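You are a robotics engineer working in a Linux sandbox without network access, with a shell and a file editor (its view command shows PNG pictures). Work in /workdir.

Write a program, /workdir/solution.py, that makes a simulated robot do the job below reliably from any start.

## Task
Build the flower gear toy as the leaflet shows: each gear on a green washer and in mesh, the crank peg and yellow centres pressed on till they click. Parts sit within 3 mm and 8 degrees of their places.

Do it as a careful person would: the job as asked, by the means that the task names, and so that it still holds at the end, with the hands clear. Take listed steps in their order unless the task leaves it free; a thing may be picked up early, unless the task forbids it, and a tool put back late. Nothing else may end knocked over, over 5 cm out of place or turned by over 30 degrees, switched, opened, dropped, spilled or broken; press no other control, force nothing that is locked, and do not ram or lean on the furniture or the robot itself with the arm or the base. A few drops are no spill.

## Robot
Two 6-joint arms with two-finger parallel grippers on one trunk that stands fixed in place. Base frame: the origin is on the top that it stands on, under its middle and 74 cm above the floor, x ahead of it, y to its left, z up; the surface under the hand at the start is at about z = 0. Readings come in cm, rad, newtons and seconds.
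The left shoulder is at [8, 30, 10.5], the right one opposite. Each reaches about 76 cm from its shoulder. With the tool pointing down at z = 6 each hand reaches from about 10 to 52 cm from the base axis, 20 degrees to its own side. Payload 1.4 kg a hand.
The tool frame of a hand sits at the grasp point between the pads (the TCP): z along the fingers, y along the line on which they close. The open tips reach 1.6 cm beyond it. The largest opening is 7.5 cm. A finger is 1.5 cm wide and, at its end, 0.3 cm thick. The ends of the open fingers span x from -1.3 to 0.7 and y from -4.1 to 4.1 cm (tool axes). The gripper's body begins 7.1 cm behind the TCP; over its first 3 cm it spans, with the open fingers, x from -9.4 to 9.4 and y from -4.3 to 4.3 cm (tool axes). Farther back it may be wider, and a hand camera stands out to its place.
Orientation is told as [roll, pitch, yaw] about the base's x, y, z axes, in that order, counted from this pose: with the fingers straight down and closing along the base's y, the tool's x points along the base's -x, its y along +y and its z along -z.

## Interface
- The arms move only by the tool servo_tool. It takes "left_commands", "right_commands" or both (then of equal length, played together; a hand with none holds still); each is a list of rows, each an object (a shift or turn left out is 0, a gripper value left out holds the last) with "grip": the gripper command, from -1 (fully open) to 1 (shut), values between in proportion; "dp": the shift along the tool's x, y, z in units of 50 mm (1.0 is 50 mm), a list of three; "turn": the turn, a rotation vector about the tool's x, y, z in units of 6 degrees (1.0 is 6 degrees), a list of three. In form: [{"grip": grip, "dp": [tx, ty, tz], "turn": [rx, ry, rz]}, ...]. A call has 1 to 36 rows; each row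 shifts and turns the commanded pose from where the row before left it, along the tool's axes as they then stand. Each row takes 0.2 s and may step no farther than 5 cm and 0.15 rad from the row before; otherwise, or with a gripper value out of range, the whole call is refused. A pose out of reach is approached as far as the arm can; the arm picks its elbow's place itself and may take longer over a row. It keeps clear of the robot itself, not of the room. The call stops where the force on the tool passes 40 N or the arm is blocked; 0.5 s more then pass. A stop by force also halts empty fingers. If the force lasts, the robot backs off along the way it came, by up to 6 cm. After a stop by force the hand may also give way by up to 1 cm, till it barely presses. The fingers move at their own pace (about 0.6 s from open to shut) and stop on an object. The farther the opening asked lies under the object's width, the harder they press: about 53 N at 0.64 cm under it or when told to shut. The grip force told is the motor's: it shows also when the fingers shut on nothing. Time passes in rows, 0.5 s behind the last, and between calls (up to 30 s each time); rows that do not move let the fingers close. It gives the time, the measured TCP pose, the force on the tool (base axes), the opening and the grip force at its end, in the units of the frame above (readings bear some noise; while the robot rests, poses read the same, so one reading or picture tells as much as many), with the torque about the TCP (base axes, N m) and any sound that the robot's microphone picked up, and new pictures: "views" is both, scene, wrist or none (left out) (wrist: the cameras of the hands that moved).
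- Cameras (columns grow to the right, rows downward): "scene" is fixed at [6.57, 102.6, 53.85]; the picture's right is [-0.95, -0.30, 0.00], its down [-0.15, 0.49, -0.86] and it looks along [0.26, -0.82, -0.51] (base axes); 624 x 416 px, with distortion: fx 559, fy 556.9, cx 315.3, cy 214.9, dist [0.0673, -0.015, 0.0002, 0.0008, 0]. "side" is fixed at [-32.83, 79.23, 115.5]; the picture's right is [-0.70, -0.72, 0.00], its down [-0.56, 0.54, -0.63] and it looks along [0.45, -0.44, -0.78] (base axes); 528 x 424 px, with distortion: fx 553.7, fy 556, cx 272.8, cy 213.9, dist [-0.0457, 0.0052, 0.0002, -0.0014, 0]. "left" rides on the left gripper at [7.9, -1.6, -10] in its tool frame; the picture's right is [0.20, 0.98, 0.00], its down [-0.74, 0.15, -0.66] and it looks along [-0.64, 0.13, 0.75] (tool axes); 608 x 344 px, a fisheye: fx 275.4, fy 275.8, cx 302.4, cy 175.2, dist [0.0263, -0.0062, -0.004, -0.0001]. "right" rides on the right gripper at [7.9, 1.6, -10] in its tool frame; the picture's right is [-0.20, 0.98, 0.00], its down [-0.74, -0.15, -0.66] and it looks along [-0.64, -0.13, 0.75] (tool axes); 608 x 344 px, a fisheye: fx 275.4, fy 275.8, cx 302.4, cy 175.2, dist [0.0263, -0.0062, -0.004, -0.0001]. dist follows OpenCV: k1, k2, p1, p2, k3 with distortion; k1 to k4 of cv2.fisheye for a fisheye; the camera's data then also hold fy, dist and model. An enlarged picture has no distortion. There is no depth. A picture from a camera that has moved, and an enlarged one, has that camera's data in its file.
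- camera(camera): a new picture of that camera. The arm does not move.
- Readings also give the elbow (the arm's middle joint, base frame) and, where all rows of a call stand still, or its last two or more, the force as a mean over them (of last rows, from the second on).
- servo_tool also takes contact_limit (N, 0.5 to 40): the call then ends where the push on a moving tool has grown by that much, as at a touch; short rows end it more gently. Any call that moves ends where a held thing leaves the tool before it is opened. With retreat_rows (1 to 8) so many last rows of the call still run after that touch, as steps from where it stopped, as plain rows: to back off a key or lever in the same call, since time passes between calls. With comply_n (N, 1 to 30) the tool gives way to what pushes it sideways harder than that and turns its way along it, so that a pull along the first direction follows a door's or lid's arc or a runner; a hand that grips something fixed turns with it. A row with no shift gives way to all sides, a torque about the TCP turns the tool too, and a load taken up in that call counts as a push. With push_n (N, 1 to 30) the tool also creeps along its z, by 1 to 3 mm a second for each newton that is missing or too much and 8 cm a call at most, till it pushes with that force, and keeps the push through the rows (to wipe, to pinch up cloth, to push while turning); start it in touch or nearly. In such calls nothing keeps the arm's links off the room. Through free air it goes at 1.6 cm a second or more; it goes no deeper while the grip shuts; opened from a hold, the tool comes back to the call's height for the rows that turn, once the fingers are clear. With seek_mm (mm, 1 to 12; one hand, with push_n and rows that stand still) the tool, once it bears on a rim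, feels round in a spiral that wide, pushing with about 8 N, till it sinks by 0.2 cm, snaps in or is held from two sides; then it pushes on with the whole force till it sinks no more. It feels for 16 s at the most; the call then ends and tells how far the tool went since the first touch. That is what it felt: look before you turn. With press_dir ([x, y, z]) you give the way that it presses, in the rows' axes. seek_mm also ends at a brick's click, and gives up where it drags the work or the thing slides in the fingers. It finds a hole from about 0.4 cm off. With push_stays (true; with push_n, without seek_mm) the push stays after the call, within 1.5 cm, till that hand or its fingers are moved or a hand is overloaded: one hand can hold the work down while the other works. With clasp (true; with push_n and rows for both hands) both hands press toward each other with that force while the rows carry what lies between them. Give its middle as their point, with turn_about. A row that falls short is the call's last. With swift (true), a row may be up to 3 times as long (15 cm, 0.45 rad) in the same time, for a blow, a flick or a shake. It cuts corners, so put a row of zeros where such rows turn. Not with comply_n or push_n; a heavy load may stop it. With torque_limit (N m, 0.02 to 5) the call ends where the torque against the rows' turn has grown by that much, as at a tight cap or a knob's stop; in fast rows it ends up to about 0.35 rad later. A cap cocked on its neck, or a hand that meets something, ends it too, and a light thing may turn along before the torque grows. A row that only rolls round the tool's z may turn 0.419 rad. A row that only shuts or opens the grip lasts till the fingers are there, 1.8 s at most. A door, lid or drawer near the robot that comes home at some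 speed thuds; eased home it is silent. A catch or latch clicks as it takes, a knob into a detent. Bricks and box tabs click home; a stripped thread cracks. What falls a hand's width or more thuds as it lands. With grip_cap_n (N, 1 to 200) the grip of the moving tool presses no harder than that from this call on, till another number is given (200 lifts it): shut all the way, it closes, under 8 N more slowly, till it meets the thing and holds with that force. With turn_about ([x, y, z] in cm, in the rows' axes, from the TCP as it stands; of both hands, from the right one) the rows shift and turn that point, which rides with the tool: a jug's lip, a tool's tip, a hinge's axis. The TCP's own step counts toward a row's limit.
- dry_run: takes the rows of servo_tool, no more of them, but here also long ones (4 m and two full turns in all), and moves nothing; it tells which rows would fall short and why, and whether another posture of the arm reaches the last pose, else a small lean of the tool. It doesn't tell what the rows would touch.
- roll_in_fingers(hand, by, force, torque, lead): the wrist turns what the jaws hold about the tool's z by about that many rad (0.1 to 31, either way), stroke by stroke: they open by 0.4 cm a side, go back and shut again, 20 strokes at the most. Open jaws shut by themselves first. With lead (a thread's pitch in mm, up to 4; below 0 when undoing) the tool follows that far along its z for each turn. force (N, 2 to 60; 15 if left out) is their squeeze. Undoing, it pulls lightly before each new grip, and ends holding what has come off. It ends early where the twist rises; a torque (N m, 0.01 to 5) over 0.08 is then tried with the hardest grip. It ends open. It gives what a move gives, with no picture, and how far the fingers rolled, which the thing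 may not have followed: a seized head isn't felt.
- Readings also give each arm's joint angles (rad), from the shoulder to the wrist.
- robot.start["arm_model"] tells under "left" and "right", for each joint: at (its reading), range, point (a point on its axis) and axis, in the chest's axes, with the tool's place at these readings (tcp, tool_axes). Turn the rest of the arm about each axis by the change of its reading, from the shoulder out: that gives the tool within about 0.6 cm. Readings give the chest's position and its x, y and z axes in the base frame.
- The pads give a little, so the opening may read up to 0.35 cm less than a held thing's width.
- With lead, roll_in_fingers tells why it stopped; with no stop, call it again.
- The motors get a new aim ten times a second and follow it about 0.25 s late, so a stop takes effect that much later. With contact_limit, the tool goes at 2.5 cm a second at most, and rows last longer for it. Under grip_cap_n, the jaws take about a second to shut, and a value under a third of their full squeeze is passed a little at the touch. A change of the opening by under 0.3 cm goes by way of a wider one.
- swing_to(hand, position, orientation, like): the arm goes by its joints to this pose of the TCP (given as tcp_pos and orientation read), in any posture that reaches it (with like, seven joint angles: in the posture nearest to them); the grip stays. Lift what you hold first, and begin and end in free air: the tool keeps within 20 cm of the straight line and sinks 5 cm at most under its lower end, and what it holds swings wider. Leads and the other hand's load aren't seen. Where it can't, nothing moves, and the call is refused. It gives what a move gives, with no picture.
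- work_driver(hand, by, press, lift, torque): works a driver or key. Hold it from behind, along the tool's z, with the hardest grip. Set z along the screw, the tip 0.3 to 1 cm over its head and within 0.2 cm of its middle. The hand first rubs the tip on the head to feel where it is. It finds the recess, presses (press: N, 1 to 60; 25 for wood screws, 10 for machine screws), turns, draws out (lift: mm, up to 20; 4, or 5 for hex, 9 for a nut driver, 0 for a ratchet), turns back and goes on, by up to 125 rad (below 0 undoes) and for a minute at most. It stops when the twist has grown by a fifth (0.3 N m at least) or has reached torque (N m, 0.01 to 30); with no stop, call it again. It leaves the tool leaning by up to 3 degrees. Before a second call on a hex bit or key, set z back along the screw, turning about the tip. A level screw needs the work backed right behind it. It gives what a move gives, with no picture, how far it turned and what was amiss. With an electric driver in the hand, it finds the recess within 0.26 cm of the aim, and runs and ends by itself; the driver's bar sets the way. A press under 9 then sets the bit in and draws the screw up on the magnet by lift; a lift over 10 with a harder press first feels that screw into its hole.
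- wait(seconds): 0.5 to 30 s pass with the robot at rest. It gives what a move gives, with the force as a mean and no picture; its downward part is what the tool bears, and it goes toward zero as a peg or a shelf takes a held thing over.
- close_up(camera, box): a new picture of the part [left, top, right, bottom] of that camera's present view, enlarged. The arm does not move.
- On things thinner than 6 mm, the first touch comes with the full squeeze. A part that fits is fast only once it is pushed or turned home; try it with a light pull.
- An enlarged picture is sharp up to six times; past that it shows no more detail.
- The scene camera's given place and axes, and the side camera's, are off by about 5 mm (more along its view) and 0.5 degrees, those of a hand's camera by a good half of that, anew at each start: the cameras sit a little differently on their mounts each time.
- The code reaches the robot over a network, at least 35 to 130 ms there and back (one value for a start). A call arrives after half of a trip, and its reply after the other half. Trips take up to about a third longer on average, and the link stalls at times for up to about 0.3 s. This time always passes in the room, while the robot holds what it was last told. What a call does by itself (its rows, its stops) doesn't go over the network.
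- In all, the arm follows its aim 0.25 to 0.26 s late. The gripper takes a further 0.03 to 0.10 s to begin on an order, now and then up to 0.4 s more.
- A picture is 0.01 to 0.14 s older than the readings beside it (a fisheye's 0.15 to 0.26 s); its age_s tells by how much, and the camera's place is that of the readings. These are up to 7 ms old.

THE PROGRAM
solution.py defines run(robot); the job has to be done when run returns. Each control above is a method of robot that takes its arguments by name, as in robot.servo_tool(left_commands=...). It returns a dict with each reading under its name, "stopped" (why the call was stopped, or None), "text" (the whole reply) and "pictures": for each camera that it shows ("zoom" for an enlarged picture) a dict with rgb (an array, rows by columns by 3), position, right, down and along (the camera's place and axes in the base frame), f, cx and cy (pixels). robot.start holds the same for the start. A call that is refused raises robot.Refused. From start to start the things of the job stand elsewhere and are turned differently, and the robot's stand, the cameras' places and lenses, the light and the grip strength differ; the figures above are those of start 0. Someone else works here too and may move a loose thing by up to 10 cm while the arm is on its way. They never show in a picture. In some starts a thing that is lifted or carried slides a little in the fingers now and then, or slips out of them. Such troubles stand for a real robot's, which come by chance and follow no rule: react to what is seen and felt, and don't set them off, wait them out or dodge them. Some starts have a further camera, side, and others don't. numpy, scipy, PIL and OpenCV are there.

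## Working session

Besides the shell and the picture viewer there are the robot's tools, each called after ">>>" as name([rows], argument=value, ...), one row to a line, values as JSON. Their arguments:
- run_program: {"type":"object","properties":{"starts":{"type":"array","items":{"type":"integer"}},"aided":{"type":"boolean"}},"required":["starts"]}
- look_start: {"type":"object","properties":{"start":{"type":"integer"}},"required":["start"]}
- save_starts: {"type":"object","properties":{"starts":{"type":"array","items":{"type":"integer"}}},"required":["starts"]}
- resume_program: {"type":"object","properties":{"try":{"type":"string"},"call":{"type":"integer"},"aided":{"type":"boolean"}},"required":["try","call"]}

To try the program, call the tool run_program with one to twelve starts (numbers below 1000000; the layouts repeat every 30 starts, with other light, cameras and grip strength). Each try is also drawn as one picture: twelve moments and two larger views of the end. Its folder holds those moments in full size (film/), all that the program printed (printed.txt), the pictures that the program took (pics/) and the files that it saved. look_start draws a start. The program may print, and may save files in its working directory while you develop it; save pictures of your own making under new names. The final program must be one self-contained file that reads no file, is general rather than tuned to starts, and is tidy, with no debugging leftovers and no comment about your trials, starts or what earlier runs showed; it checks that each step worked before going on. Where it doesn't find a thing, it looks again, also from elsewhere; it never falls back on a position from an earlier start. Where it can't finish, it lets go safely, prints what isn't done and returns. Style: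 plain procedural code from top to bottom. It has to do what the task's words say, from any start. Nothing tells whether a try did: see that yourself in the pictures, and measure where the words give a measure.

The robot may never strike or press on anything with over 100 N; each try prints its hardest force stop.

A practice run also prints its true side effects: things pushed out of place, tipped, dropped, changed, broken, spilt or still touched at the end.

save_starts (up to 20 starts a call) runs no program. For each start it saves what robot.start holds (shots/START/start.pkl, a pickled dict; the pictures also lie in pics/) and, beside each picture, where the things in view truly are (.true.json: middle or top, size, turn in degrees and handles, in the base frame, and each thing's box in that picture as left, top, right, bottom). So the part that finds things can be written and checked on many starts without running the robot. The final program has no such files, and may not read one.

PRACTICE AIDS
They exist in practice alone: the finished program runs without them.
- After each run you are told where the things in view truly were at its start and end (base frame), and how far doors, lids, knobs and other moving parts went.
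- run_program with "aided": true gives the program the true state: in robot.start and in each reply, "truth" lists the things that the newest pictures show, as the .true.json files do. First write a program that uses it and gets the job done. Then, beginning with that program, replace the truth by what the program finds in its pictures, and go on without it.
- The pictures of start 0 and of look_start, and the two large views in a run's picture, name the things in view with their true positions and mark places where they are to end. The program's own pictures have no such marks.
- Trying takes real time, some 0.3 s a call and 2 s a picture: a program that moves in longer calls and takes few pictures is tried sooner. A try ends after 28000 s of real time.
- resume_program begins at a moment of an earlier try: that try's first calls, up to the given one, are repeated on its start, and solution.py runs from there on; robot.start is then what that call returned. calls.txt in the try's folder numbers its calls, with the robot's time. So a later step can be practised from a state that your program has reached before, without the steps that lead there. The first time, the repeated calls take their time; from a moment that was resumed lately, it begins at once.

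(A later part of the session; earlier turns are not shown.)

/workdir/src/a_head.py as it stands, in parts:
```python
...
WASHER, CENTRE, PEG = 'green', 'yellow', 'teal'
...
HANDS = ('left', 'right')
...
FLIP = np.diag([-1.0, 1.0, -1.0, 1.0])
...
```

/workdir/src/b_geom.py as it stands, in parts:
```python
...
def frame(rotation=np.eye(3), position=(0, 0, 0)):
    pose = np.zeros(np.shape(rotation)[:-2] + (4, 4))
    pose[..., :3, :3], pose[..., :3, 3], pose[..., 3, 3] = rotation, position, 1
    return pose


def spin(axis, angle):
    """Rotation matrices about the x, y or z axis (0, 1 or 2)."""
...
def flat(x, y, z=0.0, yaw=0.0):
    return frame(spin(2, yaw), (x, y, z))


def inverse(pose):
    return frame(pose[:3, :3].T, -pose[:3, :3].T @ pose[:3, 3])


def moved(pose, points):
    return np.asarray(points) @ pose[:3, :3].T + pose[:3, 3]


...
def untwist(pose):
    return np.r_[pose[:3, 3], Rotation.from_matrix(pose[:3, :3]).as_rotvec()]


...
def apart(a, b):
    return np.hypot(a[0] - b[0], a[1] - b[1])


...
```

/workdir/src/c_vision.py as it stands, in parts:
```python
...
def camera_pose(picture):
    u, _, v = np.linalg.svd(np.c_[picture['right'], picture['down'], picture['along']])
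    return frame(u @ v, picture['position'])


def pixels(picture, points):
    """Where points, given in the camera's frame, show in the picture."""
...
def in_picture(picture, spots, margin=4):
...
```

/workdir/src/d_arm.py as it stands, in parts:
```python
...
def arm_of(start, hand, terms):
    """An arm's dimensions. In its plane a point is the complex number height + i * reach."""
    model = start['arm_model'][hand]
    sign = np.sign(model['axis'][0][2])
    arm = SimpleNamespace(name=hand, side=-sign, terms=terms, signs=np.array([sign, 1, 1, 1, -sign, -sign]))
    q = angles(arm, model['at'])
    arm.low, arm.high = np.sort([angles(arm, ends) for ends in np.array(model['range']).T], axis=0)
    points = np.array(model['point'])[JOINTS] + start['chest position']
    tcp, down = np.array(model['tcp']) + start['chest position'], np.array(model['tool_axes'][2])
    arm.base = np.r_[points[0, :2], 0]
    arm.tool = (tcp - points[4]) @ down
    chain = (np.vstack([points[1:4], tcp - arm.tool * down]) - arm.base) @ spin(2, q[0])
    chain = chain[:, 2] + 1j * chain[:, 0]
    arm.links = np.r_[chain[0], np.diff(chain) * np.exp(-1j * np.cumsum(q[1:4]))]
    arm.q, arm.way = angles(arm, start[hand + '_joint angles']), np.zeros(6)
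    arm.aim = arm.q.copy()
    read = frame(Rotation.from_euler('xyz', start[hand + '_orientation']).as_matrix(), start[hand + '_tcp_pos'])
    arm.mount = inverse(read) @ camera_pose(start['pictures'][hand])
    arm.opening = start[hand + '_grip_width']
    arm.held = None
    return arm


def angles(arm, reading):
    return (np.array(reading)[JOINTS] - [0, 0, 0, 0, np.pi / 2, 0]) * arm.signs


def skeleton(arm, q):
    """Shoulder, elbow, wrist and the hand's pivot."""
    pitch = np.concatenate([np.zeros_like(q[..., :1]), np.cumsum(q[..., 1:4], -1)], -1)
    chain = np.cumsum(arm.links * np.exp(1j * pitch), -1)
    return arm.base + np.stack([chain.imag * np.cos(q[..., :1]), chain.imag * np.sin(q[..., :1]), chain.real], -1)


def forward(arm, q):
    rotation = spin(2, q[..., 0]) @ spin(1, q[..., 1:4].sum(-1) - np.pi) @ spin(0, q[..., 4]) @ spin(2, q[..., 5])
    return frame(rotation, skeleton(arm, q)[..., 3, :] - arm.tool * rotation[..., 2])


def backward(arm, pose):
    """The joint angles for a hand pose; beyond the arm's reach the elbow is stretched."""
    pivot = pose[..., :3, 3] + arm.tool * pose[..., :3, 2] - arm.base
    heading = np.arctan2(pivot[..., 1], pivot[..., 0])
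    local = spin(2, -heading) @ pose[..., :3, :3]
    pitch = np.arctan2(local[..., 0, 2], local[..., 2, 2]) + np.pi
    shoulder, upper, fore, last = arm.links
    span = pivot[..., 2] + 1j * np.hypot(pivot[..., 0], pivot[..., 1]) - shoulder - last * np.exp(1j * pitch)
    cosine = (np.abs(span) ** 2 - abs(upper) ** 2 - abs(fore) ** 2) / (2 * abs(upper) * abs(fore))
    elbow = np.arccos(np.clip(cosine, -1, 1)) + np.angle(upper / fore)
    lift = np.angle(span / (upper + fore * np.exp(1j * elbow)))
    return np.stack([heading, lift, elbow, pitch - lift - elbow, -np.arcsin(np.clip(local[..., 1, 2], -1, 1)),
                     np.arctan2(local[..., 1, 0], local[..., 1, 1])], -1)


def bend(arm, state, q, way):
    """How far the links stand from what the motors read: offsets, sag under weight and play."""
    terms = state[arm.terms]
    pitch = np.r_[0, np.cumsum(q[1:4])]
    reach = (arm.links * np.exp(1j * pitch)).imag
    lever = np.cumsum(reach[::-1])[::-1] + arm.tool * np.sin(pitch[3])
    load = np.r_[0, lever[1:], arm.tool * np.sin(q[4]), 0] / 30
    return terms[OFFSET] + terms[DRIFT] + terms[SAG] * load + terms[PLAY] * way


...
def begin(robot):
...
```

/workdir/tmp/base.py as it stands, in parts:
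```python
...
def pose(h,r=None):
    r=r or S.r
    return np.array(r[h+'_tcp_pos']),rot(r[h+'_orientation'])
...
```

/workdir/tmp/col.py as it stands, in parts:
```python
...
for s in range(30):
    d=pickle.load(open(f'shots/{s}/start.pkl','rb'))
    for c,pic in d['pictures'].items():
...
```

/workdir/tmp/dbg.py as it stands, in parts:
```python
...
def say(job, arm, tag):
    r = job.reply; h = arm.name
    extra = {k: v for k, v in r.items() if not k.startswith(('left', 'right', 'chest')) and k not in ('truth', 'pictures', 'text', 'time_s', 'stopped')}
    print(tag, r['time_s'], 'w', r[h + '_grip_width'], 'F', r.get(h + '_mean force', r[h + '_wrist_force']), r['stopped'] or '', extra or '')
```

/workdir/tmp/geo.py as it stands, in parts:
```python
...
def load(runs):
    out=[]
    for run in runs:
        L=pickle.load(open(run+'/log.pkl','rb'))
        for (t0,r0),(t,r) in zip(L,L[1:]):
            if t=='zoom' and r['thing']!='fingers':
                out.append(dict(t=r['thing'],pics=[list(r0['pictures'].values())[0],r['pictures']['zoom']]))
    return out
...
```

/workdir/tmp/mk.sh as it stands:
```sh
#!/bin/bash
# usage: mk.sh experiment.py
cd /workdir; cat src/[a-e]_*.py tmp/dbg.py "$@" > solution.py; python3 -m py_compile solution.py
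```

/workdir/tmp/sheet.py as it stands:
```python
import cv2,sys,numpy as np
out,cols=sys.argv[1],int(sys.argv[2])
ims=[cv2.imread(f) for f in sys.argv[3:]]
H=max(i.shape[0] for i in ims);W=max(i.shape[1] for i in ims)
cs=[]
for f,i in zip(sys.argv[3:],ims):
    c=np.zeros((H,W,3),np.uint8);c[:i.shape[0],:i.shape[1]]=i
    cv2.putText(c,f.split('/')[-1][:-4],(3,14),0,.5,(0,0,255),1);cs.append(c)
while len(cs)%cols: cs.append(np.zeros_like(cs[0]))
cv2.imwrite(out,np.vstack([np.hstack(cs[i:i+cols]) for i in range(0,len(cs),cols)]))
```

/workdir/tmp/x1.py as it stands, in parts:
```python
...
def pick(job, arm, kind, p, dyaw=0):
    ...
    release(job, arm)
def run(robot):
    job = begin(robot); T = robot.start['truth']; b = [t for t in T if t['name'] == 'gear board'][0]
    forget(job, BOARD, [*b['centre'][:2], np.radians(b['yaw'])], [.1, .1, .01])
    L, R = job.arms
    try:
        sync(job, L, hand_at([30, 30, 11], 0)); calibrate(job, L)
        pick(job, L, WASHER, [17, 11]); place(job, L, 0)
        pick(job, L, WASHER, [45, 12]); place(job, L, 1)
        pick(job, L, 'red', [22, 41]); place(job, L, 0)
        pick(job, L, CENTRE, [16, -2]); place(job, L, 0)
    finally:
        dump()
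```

```bash
cd /workdir; python3 - <<'EOF'
s=open('src/d_arm.py').read()
s=s.replace("""    tcp, down = np.array(model['tcp']) + start['chest position'], np.array(model['tool_axes'][2])
    arm.base = np.r_[points[0, :2], 0]
    arm.tool = (tcp - points[4]) @ down
    chain = (np.vstack([points[1:4], tcp - arm.tool * down]) - arm.base) @ spin(2, q[0])
""","""    axes = FLIP[:3, :3] @ model['tool_axes']
    pivot = points[5] + axes[2] * ((points[4] - points[5]) @ axes[2])
    arm.base = np.r_[points[0, :2], 0]
    arm.tool = axes @ (np.array(model['tcp']) + start['chest position'] - pivot)
    chain = (np.vstack([points[1:4], pivot]) - arm.base) @ spin(2, q[0])
""")
s=s.replace("skeleton(arm, q)[..., 3, :] - arm.tool * rotation[..., 2])","skeleton(arm, q)[..., 3, :] + rotation @ arm.tool)")
s=s.replace("pivot = pose[..., :3, 3] + arm.tool * pose[..., :3, 2] - arm.base","pivot = pose[..., :3, 3] - pose[..., :3, :3] @ arm.tool - arm.base")
s=s.replace("[::-1] + arm.tool * np.sin(pitch[3])","[::-1] - arm.tool[2] * np.sin(pitch[3])").replace("arm.tool * np.sin(q[4])","-arm.tool[2] * np.sin(q[4])")
open('src/d_arm.py','w').write(s)
s=open('tmp/x1.py').read()
s=s.replace("pick(job, L, WASHER, [45, 12])","pick(job, L, WASHER, T_(job,[45, 12]))").replace("def run(robot):","""def T_(job, p):
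    return min((t['centre'] for t in job.robot.camera(camera='side')['truth'] if t['name'] == 'leaf washer' and t['centre'][2] < 1), key=lambda c: apart(c, p))
def run(robot):""")
open('tmp/x1.py','w').write(s)
EOF
tmp/mk.sh tmp/x1.py
python3 - <<'EOF'
import pickle,types,numpy as np,solution as S
L=pickle.load(open('runs/007_start9/log.pkl','rb'))
job=S.begin(types.SimpleNamespace(start=L[0][1]))
for a in job.arms:
    print(a.links,a.tool);E=[]
    for t,r in L:
        if t!='zoom':
            q=S.angles(a,r[a.name+'_joint angles']);M=S.forward(a,q)
            R=S.frame(S.Rotation.from_euler('xyz',r[a.name+'_orientation']).as_matrix(),r[a.name+'_tcp_pos'])
            E.append(np.r_[S.untwist(S.inverse(R)@M),np.abs(S.backward(a,M)-q).max()])
    print(np.abs(E).max(0)*100)
EOF
```

```text
[10.49+2.j 26.4 +0.j 24.5 -6.j  7.4 +0.j] [ -4.4   -0.   -16.63]
[5.87 4.88 7.01 0.21 0.27 0.21 0.  ]
[10.49+2.j   26.41+0.j   24.49-5.99j  7.39+0.j  ] [ -4.39  -0.01 -16.63]
[4.41 3.73 4.96 0.22 0.17 0.2  0.  ]
```

>>> run_program(starts=[9], aided=true)

```text
start 9: the program crashed; ended at 83 s after 50 calls; force stops 0; side effects: gt leaf0 on the floor; gt leaflet is still touched; picture: runs/012_start9/film.png
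truly, at the start (base frame, cm): gear board middle [32.0, 6.0, 2.9], turned -90.0 degrees; leaf washer middle [17.3, 10.9, 0.5], turned 120.0 degrees; petal gear middle [22.3, 41.2, 1.0], turned 146.0 degrees; leaf washer middle [29.9, -19.8, 0.5], turned 112.0 degrees; petal gear middle [7.0, 11.1, 1.0], turned -15.0 degrees; leaf washer middle [43.0, -17.6, 0.5], turned 119.0 degrees; petal gear middle [44.1, -2.9, 1.0], turned 96.0 degrees; leaf washer middle [45.4, 11.7, 0.5], turned 138.0 degrees; petal gear middle [13.8, 22.7, 1.0], turned 151.0 degrees; leaf washer middle [20.2, -22.2, 0.5], turned 121.0 degrees; petal gear middle [39.7, 29.2, 1.0], turned -26.0 degrees; flower centre middle [15.7, -2.3, 0.6], turned 35.0 degrees; flower centre middle [23.4, -10.3, 0.6], turned 24.0 degrees; flower centre middle [38.7, -11.9, 0.6], turned -23.0 degrees; flower centre middle [31.0, -28.0, 0.6], turned -70.0 degrees; crank peg middle [16.1, 3.5, 1.7], turned -6.0 degrees
truly, at the end (base frame, cm): gear board middle [32.0, 6.0, 2.9], turned -90.0 degrees; petal gear middle [22.3, 41.2, 1.0], turned 146.0 degrees; leaf washer middle [29.9, -19.8, 0.5], turned 112.0 degrees; petal gear middle [7.0, 11.1, 1.0], turned -15.0 degrees; leaf washer middle [43.0, -17.6, 0.5], turned 119.0 degrees; petal gear middle [44.1, -2.9, 1.0], turned 96.0 degrees; leaf washer middle [45.4, 11.7, 0.5], turned 138.0 degrees; petal gear middle [13.8, 22.7, 1.0], turned 151.0 degrees; leaf washer middle [20.2, -22.2, 0.5], turned 121.0 degrees; petal gear middle [39.7, 29.2, 1.0], turned -26.0 degrees; flower centre middle [8.3, -18.0, 0.6], turned -155.0 degrees; flower centre middle [15.7, -2.3, 0.6], turned 35.0 degrees; flower centre middle [23.4, -10.3, 0.6], turned 24.0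 degrees; flower centre middle [38.7, -11.9, 0.6], turned -23.0 degrees; flower centre middle [31.0, -28.0, 0.6], turned -70.0 degrees; crank peg middle [16.1, 3.5, 1.7], turned -6.0 degrees
5 -0.52 -0.13] [-0.06  0.05 -0.02]
align err mm [-23.43 113.3 ] z 1.51 tilt 0.1 72.7 w 0.0 F [3.06, -1.26, 0.72]  
down1 err mm [-23.91 112.16] z 0.32 tilt 0.2 74.8 w 0.0 F [6.0, -2.86, 1.18]  
  #24 sight board len 31.6 share 0.27 noise 0.20 d [-0.61 -0.1  -0.05] [-0.01  0.03 -0.04]
look1 err mm [-23.44 112.22] z 0.32 tilt 0.2 75.8 w 0.0 F [4.19, -1.86, 0.37]  
  #25 sight green len 8.0 share 0.64 noise 0.50 d [ 1.85 -3.36 -4.1 ] [ 0.17 -1.33  3.59]
   in hand [ 1.85 -0.09 -6.63] [-0.38 -3.17 18.03] sd mm [0.1  0.03 0.15]
look1+ err mm [-19.82 113.45] z -0.09 tilt 1.2 75.8 w 0.0 F [4.19, -1.86, 0.37]  
down2 err mm [-21.07 110.54] z -1.75 tilt 0.3 78.2 w 0.0 F [1.97, -0.86, 0.2]  
  #26 sight board len 31.0 share 0.26 noise 0.20 d [ 0.18 -0.25  0.01] [-0.07  0.    0.23]
look2 err mm [-20.51 111.52] z -1.75 tilt 0.5 79.2 w 0.0 F [0.19, -0.33, -0.39]  
  #27 sight green len 1.0 share 0.08 noise 0.68 d [-0.91 -0.15 -0.41] [ 0.12 -0.4  -0.  ]
   in hand [ 1.77 -0.13 -6.69] [-0.19 -3.54 18.03] sd mm [0.47 0.21 0.87]
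look2+ err mm [-20.47 110.6 ] z -1.79 tilt 0.9 79.2 w 0.0 F [0.19, -0.33, -0.39]  
opened 81.5 w 4.38 F [0.23, -0.27, -0.09]  
Traceback (most recent call last):
  File "solution.py", line 695, in run
    pick(job, L, WASHER, T_(job,[45, 12])); place(job, L, 1)
                                            ~~~~~^^^^^^^^^^^
  File "solution.py", line 685, in place
    release(job, arm)
    ~~~~~~~^^^^^^^^^^
  File "solution.py", line 671, in release
    move(job, arm, up(job, arm, 7), pace=1.5); sync(job, arm, up(job, arm, 9)); steer(job, arm, [], look=True, opening=7.5, rest=2); see_board(job, arm)
                                               ~~~~^^^^^^^^^^^^^^^^^^^^^^^^^^^
  File "solution.py", line 597, in sync
    take(job, job.robot.swing_to(hand=arm.name, position=M[:3, 3].tolist(), orientation=Rotation.from_matrix(M[:3, :3]).as_euler('xyz').tolist()))
              ~~~~~~~~~~~~~~~~~~^^^^^^^^^^^^^^^^^^^^^^^^^^^^^^^^^^^^^^^^^^^^^^^^^^^^^^^^^^^^^^^^^^^^^^^^^^^^^^^^^^^^^^^^^^^^^^^^^^^^^^^^^^^^^^^^^
Refused: it found no way there; nothing moved
```

```bash
cd /workdir; head -62 runs/012_start9/printed.txt | cut -c1-170; python3 tmp/tr.py 012 5 6 7 9 13 15
```

```text
  #0 sight board len 93.8 share 0.83 noise 0.20 d [ 6.95 -3.94  3.14] [-0.38 -0.92 -0.84]
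  #1 tips [-22.08   5.98 -33.2    7.96]
tips ok True
  #2 sight board len 68.0 share 0.59 noise 0.20 d [ 0.4   0.81 -0.16] [ 0.45  0.24 -0.08]
  #3 tips [ 0.82 -1.86  1.43 -1.38]
tips ok True
  #4 sight board len 95.3 share 0.83 noise 0.20 d [ 1.56 -0.21  0.42] [0.4  0.13 0.01]
state [31.99  5.99 -1.57] off [ 0.19  0.26 -0.46  0.69  0.32  0.86] mount [ 0.42 -0.23  0.29 -0.    0.    0.01]
  #5 sight green len 2.0 share 0.16 noise 0.78 d [ 2.99  0.77 -0.23] [ 0.05 -0.03 -2.31]
  #6 sight green len 1.3 share 0.10 noise 0.85 d [ 2.45  1.05 -0.11] [ 0.04 -0.    3.63]
   grasp err mm [0.35 0.22 1.06]
closed 22.4 w 0.02 F [1.71, -2.02, 0.96]  {'heard': 'thud'}
   grasp [-0.27  0.05 -1.84] [ 0.1   0.05 54.05]
lifted 24.3 w 0.02 F [-0.22, 0.06, -1.1]  
  #7 sight green len 0.0 share 0.00 noise 0.00 d [0. 0. 0.] [0. 0. 0.]
   in hand [-0.27 -0.   -1.84] [ 0.1   0.05 54.05] sd mm [1.5 1.5 1. ]
  #8 sight board len 97.3 share 0.83 noise 0.20 d [ 0.61  0.45 -0.96] [ 0.    0.06 -0.01]
  #9 sight green len 0.0 share 0.00 noise 0.00 d [0. 0. 0.] [0. 0. 0.]
   in hand [-0.28 -0.   -1.83] [ 0.06  0.03 54.03] sd mm [1. 1. 1.]
over err mm [-0.53 -0.36] z 6.15 tilt 0.1 27.5 w 0.02 F [0.51, -0.17, 1.04]  
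  #10 sight board len 97.3 share 0.83 noise 0.20 d [ 0.02 -1.32  0.14] [-0.1   0.06 -0.14]
align err mm [-0.3  -0.16] z 5.78 tilt 0.2 29.1 w 0.02 F [0.59, -0.26, 1.36]  
down1 err mm [0.03 0.26] z 5.64 tilt 0.0 31.2 w 0.02 F [2.62, -0.66, 10.26]  
  #11 sight board len 97.9 share 0.84 noise 0.20 d [ 0.62  0.7  -0.22] [ 0.08 -0.05 -0.03]
look1 err mm [-0.21  0.01] z 5.65 tilt 0.0 32.3 w 0.02 F [3.29, -1.2, 9.49]  
  #12 sight green len 0.0 share 0.00 noise 0.00 d [0. 0. 0.] [0. 0. 0.]
   in hand [-0.27 -0.   -1.84] [ 0.05  0.01 54.03] sd mm [1. 1. 1.]
look1+ err mm [-0.21  0.01] z 5.65 tilt 0.0 32.3 w 0.02 F [3.29, -1.2, 9.49]  
seek err mm [-0.74 -0.21] z 5.61 tilt 0.9 49.5 w 0.02 F [0.31, 0.17, 9.9]  {'the left tool went since the first touch': [0.0, -0.03, 0.0]}
time_s: 49.5
left_tcp_pos: [31.71, 13.6, 7.3]
left_orientation: [0.007, -0.002, -0.593]
left_wrist_force: [-0.5, 0.7, 7.8]
left_mean force: [0.31, 0.17, 9.9]
left_torque: [0.01, 0.04, -0.02]
left_grip_width: 0.02
left_finger_force: 43.1
left_joint angles: [0.574, 0.307, 0.0, 1.676, 1.157, 1.578, -0.
  #13 sight board len 94.9 share 0.81 noise 0.20 d [-0.46  0.04 -0.4 ] [-0.07 -0.03  0.18]
look2 err mm [-0.3  -0.06] z 5.65 tilt 0.9 50.5 w 0.02 F [0.47, 0.56, 9.24]  
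  #14 sight green len 0.0 share 0.00 noise 0.00 d [0. 0. 0.] [0. 0. 0.]
   in hand [-0.28 -0.   -1.83] [ 0.05  0.02 54.03] sd mm [1. 1. 1.]
look2+ err mm [-0.3  -0.06] z 5.65 tilt 0.9 50.5 w 0.02 F [0.47, 0.56, 9.24]  
opened 53.2 w 4.43 F [-0.47, 0.44, -0.34]  
  #15 sight board len 92.9 share 0.81 noise 0.22 d [-1.39 -0.9   0.52] [-0.15  0.07 -0.03]
   truth [('gear board', array([-0. ,  0. ,  2.9]), 0)]
  #16 sight green len 9.9 share 0.79 noise 0.54 d [ 0.14  0.46 -2.29] [ 0.08  0.09 -0.33]
  #17 sight green len 9.6 share 0.76 noise 0.60 d [-0.13 -0.3   1.33] [-0.07 -0.4  -0.22]
   grasp err mm [-15.23  -1.37  45.45]
closed 65.4 w 0.0 F [-3.55, 1.2, -1.01]  
   grasp [ 1.56  0.17 -6.25] [-0.01 -1.97 17.95]
lifted 66.8 w 0.0 F [-1.4, 1.3, -1.1]  
  #18 sight green len 1.0 share 0.08 noise 0.73 d [ 0.34  1.75 -0.06] [-0.5   0.08 -3.54]
   in hand [ 1.54  0.18 -6.26] [-0.46 -1.96 14.4 ] sd mm [0.54 0.48 0.91]
  #19 sight board len 29.2 share 0.25 noise 0.20 d [-0.94 -1.18 -0.15] [-0.15  0.08 -0.04]
  #20 sight green len 0.7 share 0.06 noise 2.56 d [0.41 0.04 0.17] [-0.2   0.08  0.02]
   in hand [ 1.57  0.19 -6.23] [-0.66 -1.9  14.43] sd mm [0.61 0.41 0.92]
over err mm [-19.64 116.34] z 2.01 tilt 1.4 68.0 w 0.0 F [-2.2, 0.7, -0.8]  
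  #21 sight board len 29.9 share 0.26 noise 0.20 d [-0.2  -0.63  0.08] [-0.06  0.   -0.11]
align err mm [-22.83 114.95] z 1.74 tilt 0.5 69.7 w 0.0 F [3.41, -1.37, 0.38]  
  #22 sight board len 31.4 share 0.27 noise 0.20 d [0.2  0.41 0.07] [ 0.07 -0.04 -0.03]
align err mm [-23.57 113.37] z 1.54 tilt 0.2 71.2 w 0.0 F [4.55, -2.33, 1.38]  
```

View /workdir/tmp/a.png

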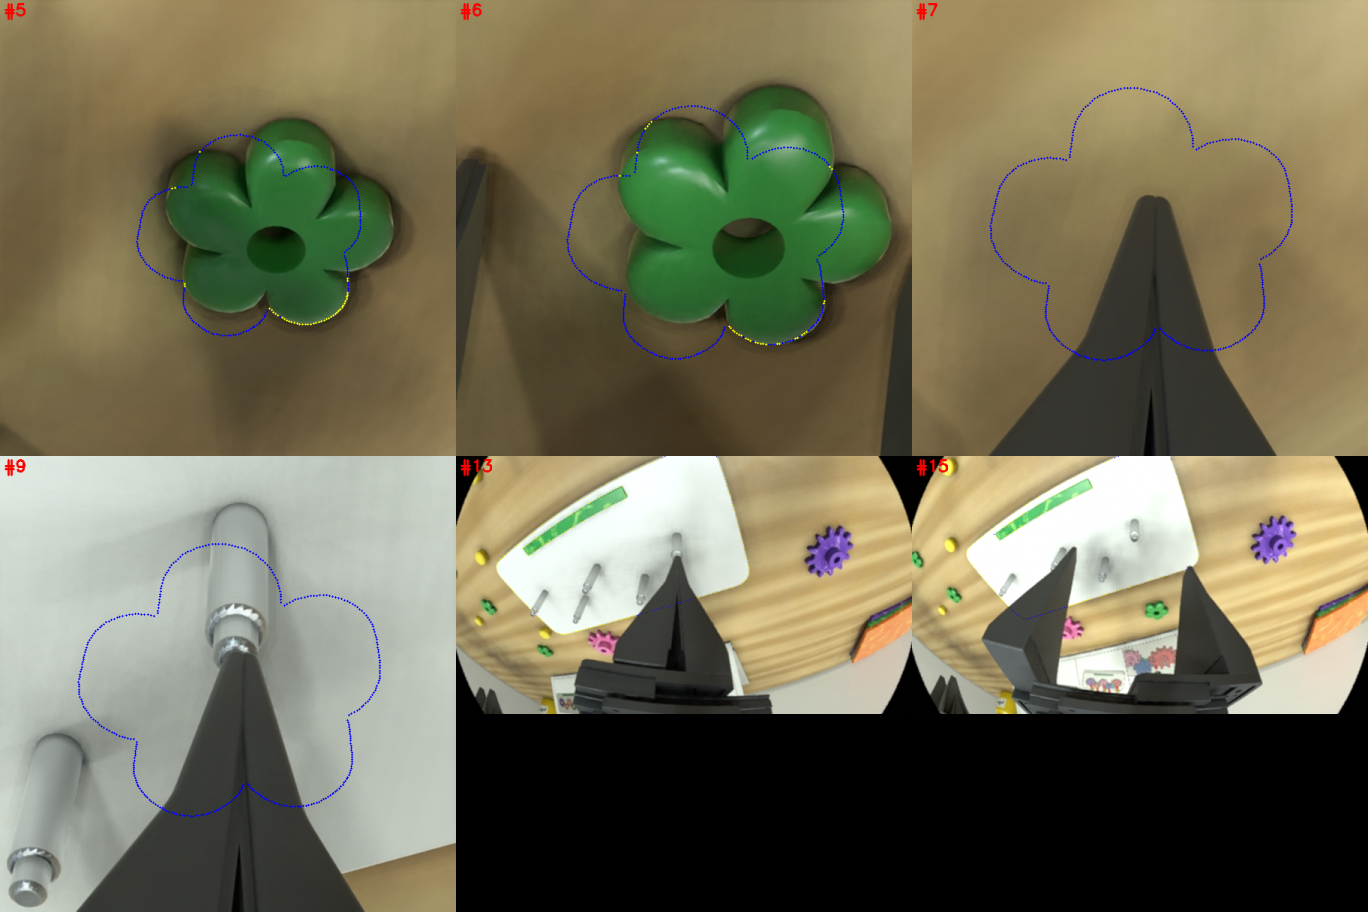

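```bash
cd /workdir; ls runs/012_start9/pics | grep png | tr '\n' ' '; python3 tmp/sheet.py tmp/a.png 2 runs/012_start9/pics/007_left.png runs/012_start9/pics/009_left.png runs/012_start9/pics/028_left.png runs/012_start9/pics/030_left.png
```

```text
000_left.png 000_right.png 000_scene.png 000_side.png 002_left.png 003_zoom.png 004_left.png 006_zoom.png 007_left.png 008_left.png 010_zoom.png 011_left.png 012_zoom.png 016_left.png 017_zoom.png 018_left.png 019_zoom.png 021_left.png 023_left.png 024_zoom.png 027_left.png 028_zoom.png 033_left.png 034_side.png 035_left.png 036_zoom.png 037_left.png 039_zoom.png 042_left.png 044_zoom.png 045_left.png 046_zoom.png 047_left.png 048_left.png 049_left.png 052_left.png 053_zoom.png 056_left.png 057_zoom.png [ WARN:0@0.033] global loadsave.cpp:275 findDecoder imread_('runs/012_start9/pics/009_left.png'): can't open/read file: check file path/integrity
[ WARN:0@0.033] global loadsave.cpp:275 findDecoder imread_('runs/012_start9/pics/028_left.png'): can't open/read file: check file path/integrity
[ WARN:0@0.034] global loadsave.cpp:275 findDecoder imread_('runs/012_start9/pics/030_left.png'): can't open/read file: check file path/integrity
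Traceback (most recent call last):
  File "/workdir/tmp/sheet.py", line 4, in <module>
    H=max(i.shape[0] for i in ims);W=max(i.shape[1] for i in ims)
  File "/workdir/tmp/sheet.py", line 4, in <genexpr>
    H=max(i.shape[0] for i in ims);W=max(i.shape[1] for i in ims)
          ^^^^^^^
AttributeError: 'NoneType' object has no attribute 'shape'
```

View /workdir/runs/012_start9/film.png

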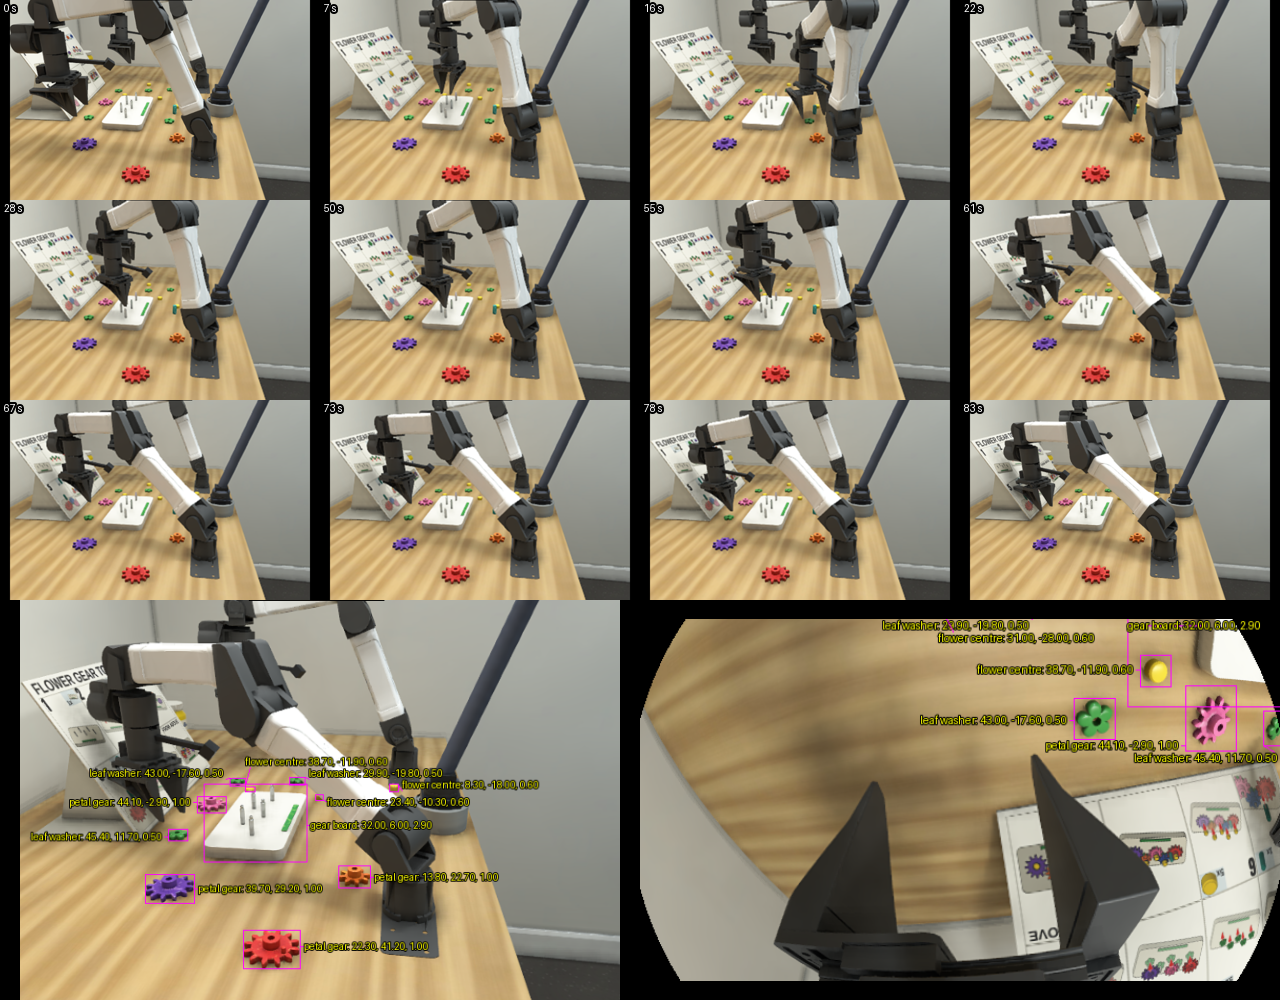

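```bash
cd /workdir; python3 tmp/sheet.py tmp/a.png 2 runs/012_start9/pics/008_left.png runs/012_start9/pics/011_left.png runs/012_start9/pics/035_left.png runs/012_start9/pics/037_left.png; cat runs/012_start9/calls.txt | sed -n 28,40p; ls runs/012_start9/film
```

```text
28 57.1 s camera
29 58.9 s servo_tool
30 59.1 s close_up
31 61.4 s servo_tool
32 61.6 s close_up
33 63.6 s servo_tool
34 65.4 s servo_tool
35 66.8 s servo_tool
36 67.0 s close_up
37 68.0 s servo_tool
38 68.3 s close_up
39 69.7 s servo_tool
40 71.2 s servo_tool
00_0s.png
01_7s.png
02_16s.png
03_22s.png
04_28s.png
05_50s.png
06_55s.png
07_61s.png
08_67s.png
09_73s.png
10_78s.png
11_83s.png
```

View /workdir/tmp/a.png

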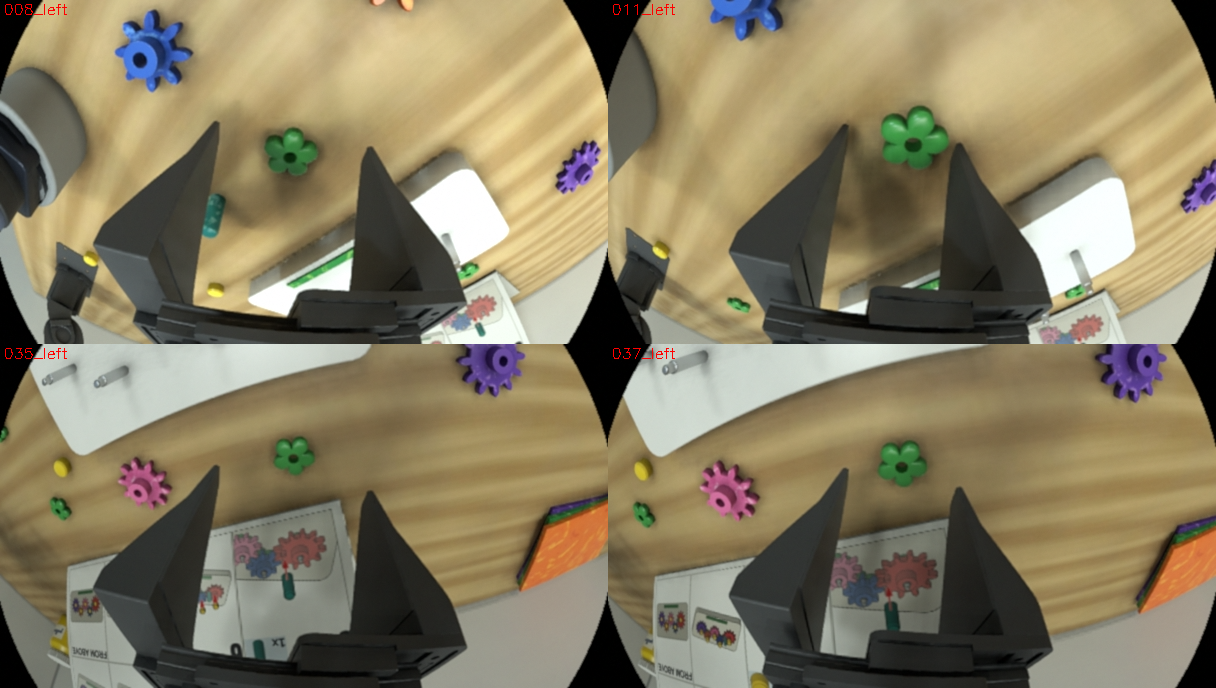

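```bash
cd /workdir; python3 - <<'EOF'
import sys;sys.path.insert(0,'tmp')
from tr import *
import types
best=[]
for s in range(30):
    st=pickle.load(open(f'shots/{s}/start.pkl','rb'));p=st['pictures']['scene']
    for h in HANDS:
        t=np.array(st[h+'_tcp_pos'])+[5,0,12];d=t-p['position'];n=np.linalg.norm(d);u=pixels(p,moved(inverse(camera_pose(p)),t+[0,0,12]))
        if in_picture(p,u,10) and np.sign(p['position'][1])==np.sign(t[1]): best.append((-abs(d[1])/n,s,h,np.round(p['position'])))
best.sort();print(best[:8])
ims=[]
for _,s,h,_ in best[:3]:
    st=pickle.load(open(f'shots/{s}/start.pkl','rb'));p=st['pictures']['scene']
    H=frame(Rotation.from_euler('xyz',st[h+'_orientation']).as_matrix(),st[h+'_tcp_pos'])
    X,Z=np.meshgrid(np.arange(-15,20,1/16),np.arange(35,-5,-1/16))
    im=cv2.remap(p['rgb'][:,:,::-1].copy(),pixels(p,moved(inverse(camera_pose(p))@H,np.stack([X,0*X,Z],-1))).astype(np.float32),None,cv2.INTER_CUBIC)
    im=np.clip((im/255.)**.6*255,0,255).astype(np.uint8)
    for x in range(-15,20,5): cv2.line(im,((x+15)*16,0),((x+15)*16,640),(0,0,255) if x==0 else (255,200,0),1);cv2.putText(im,str(x),((x+15)*16+2,630),0,.5,(0,0,255))
    for z in range(-5,35,5): cv2.line(im,(0,(35-z)*16),(560,(35-z)*16),(0,0,255) if z==0 else (255,200,0),1);cv2.putText(im,str(z),(2,(35-z)*16-2),0,.5,(0,0,255))
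    ims.append(im)
cv2.imwrite('tmp/a.png',np.hstack(ims))
EOF
```

```text
[(np.float64(-0.9838101240915099), 25, 'left', array([ 35., 102.,  33.])), (np.float64(-0.9794081813376321), 17, 'left', array([ 57., 108.,  34.])), (np.float64(-0.9774681536672544), 19, 'left', array([ 32., 101.,  34.])), (np.float64(-0.9531320831689402), 21, 'left', array([25., 96., 31.])), (np.float64(-0.9436816259156101), 1, 'left', array([ 18., 110.,  33.])), (np.float64(-0.9255613722070053), 22, 'left', array([ 26., 100.,  47.])), (np.float64(-0.9093463450598911), 28, 'left', array([ 23., 103.,  49.])), (np.float64(-0.9060817493372626), 27, 'left', array([ -3., 144.,  47.]))]
```

View /workdir/tmp/a.png

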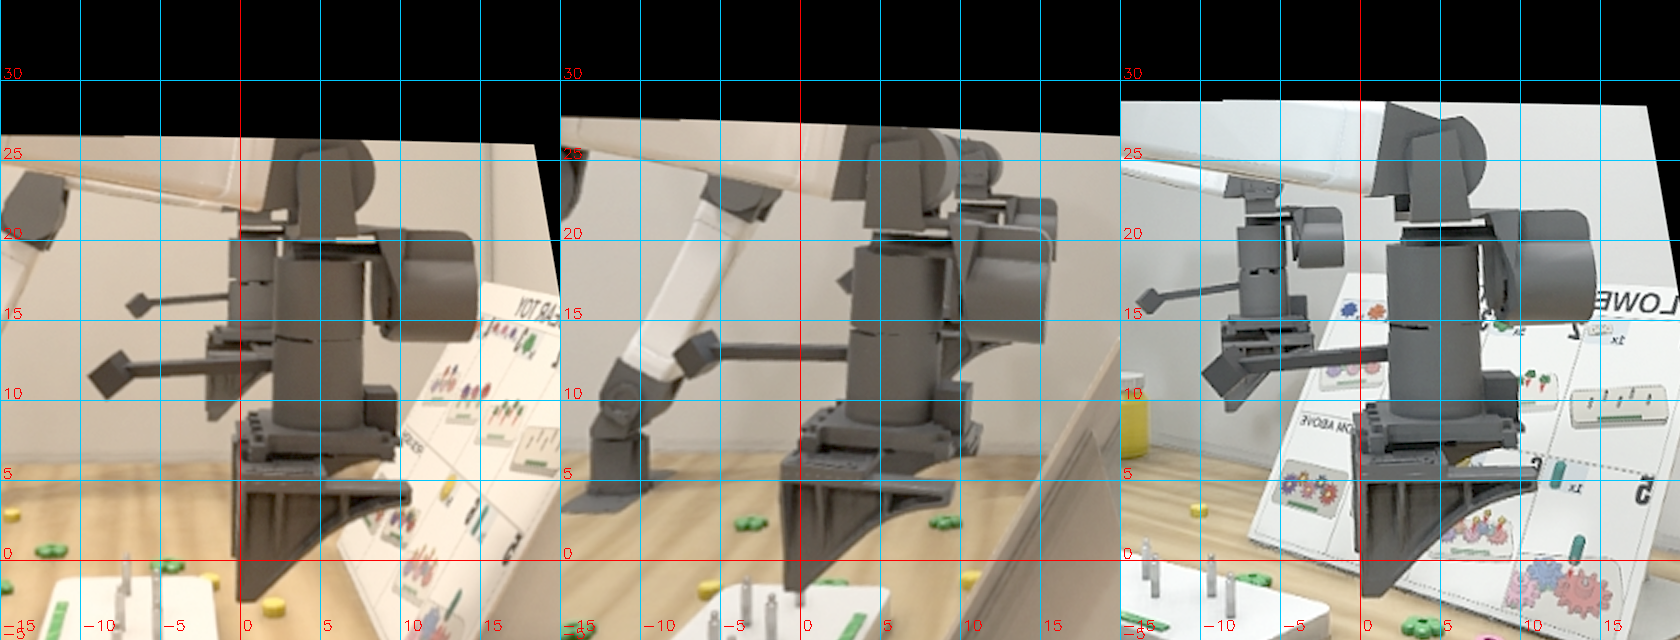

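```bash
cd /workdir; python3 - <<'EOF'
import cv2,numpy as np
ims=[]
for s in (3,12,21,22):
  for c in ('scene','side'):
    im=cv2.imread(f'shots/{s}/pics/000_{c}.png')
    if im is None: im=np.zeros((416,624,3),np.uint8)
    k=np.zeros((424,624,3),np.uint8);k[:im.shape[0],:im.shape[1]]=im[:424,:624];cv2.putText(k,f'{s} {c}',(5,410),0,.6,(0,0,255),2);ims.append(k)
cv2.imwrite('tmp/a.png',np.vstack([np.hstack(ims[i:i+2]) for i in range(0,8,2)]))
EOF
```

```text
(no output)
```

View /workdir/tmp/a.png

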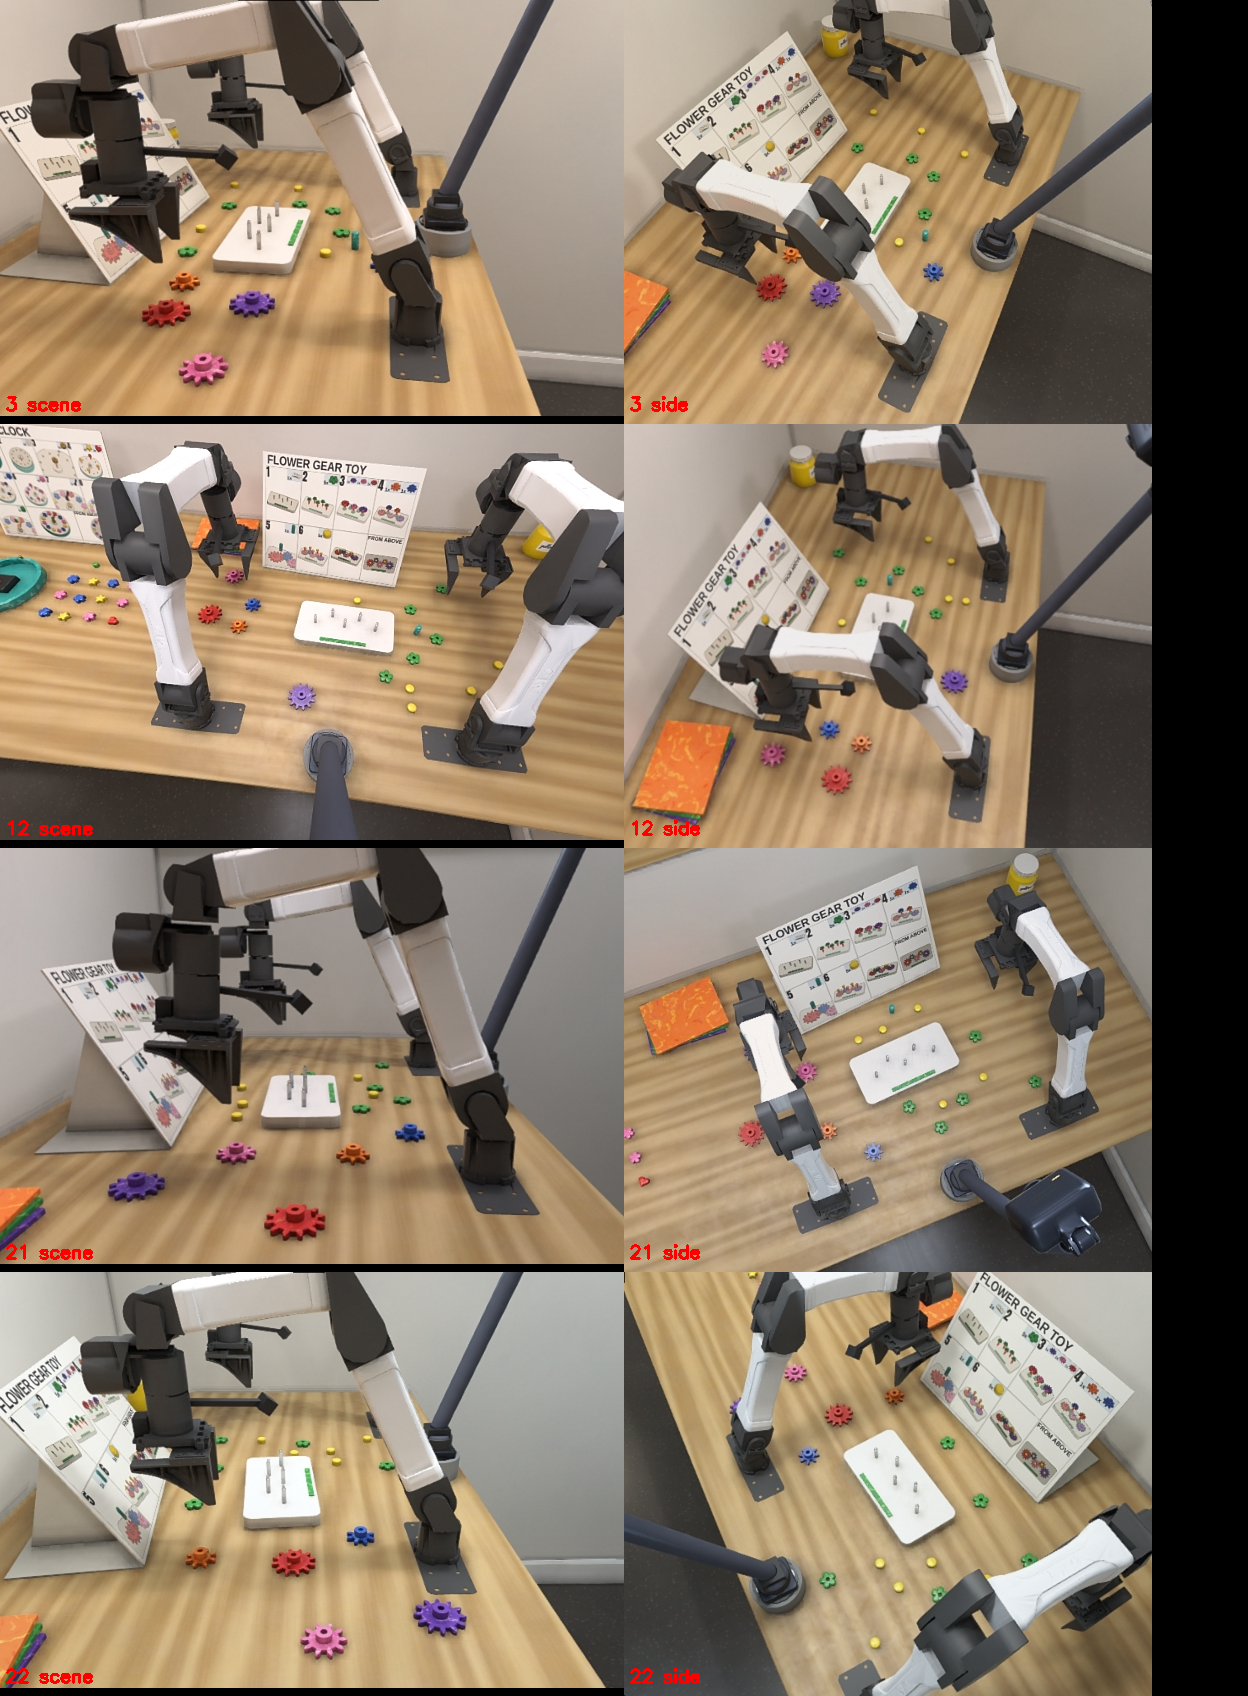

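```bash
cd /workdir; python3 - <<'EOF'
import sys;sys.path.insert(0,'tmp')
from tr import *
from scipy.optimize import least_squares
np.set_printoptions(precision=2,suppress=True)
obs={12:[('scene',1,1,263,27),('scene',-1,1,427,45),('scene',-1,0,398,162),('scene',1,0,263,144),('side',1,1,44,209),('side',-1,1,140,78),('side',-1,0,205,167)],
21:[('scene',1,1,41,120),('scene',1,0,171,298),('side',1,1,132,88),('side',-1,1,295,17),('side',-1,0,317,119)],
22:[('scene',1,0,145,294),('scene',-1,1,76,64),('side',-1,1,510,119),('side',-1,0,417,229),('side',1,0,296,107)],
3:[('side',1,1,32,138),('side',-1,1,165,32),('side',-1,0,224,129),('scene',1,0,117,285),('scene',-1,0,209,198)]}
ST={s:pickle.load(open(f'shots/{s}/start.pkl','rb')) for s in obs}
def res(z):
    o=[]
    for k,s in enumerate(obs):
        L=flat(z[3+3*k],z[4+3*k],0,z[5+3*k])
        for c,sd,top,u,v in obs[s]:
            p=ST[s]['pictures'][c];o+=list(pixels(p,moved(inverse(camera_pose(p))@L,[top*z[1],sd*z[0],top*z[2]]))-[u,v])
    return np.array(o)
r=least_squares(res,[21,15,26]+[50,0,0]*4);print(r.x[:3],np.degrees(np.arctan2(r.x[1],r.x[2])),r.x[3:].reshape(-1,3),r.fun)
EOF
```

```text
[20.99 15.1  25.94] 30.199137667315874 [[52.16  4.94 -0.11]
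 [53.24  2.01  0.13]
 [53.47 11.64  0.12]
 [50.55  1.24 -0.08]] [-1.77 -2.   -2.06 -1.41 -5.31  0.4  -2.14 -3.21  2.65 -2.17 -0.77 -3.61
  2.54 -5.96 -1.42 -0.32 -1.47 -1.36  3.14  4.19 -0.99  0.79  0.91 -0.11
  1.19  0.58  1.04  1.55  2.74 -1.21 -1.54 -0.12  0.95 -1.25 -0.13  4.53
 -2.72  1.25 -0.93  2.67 -2.06 -7.35  4.13 -7.39]
```

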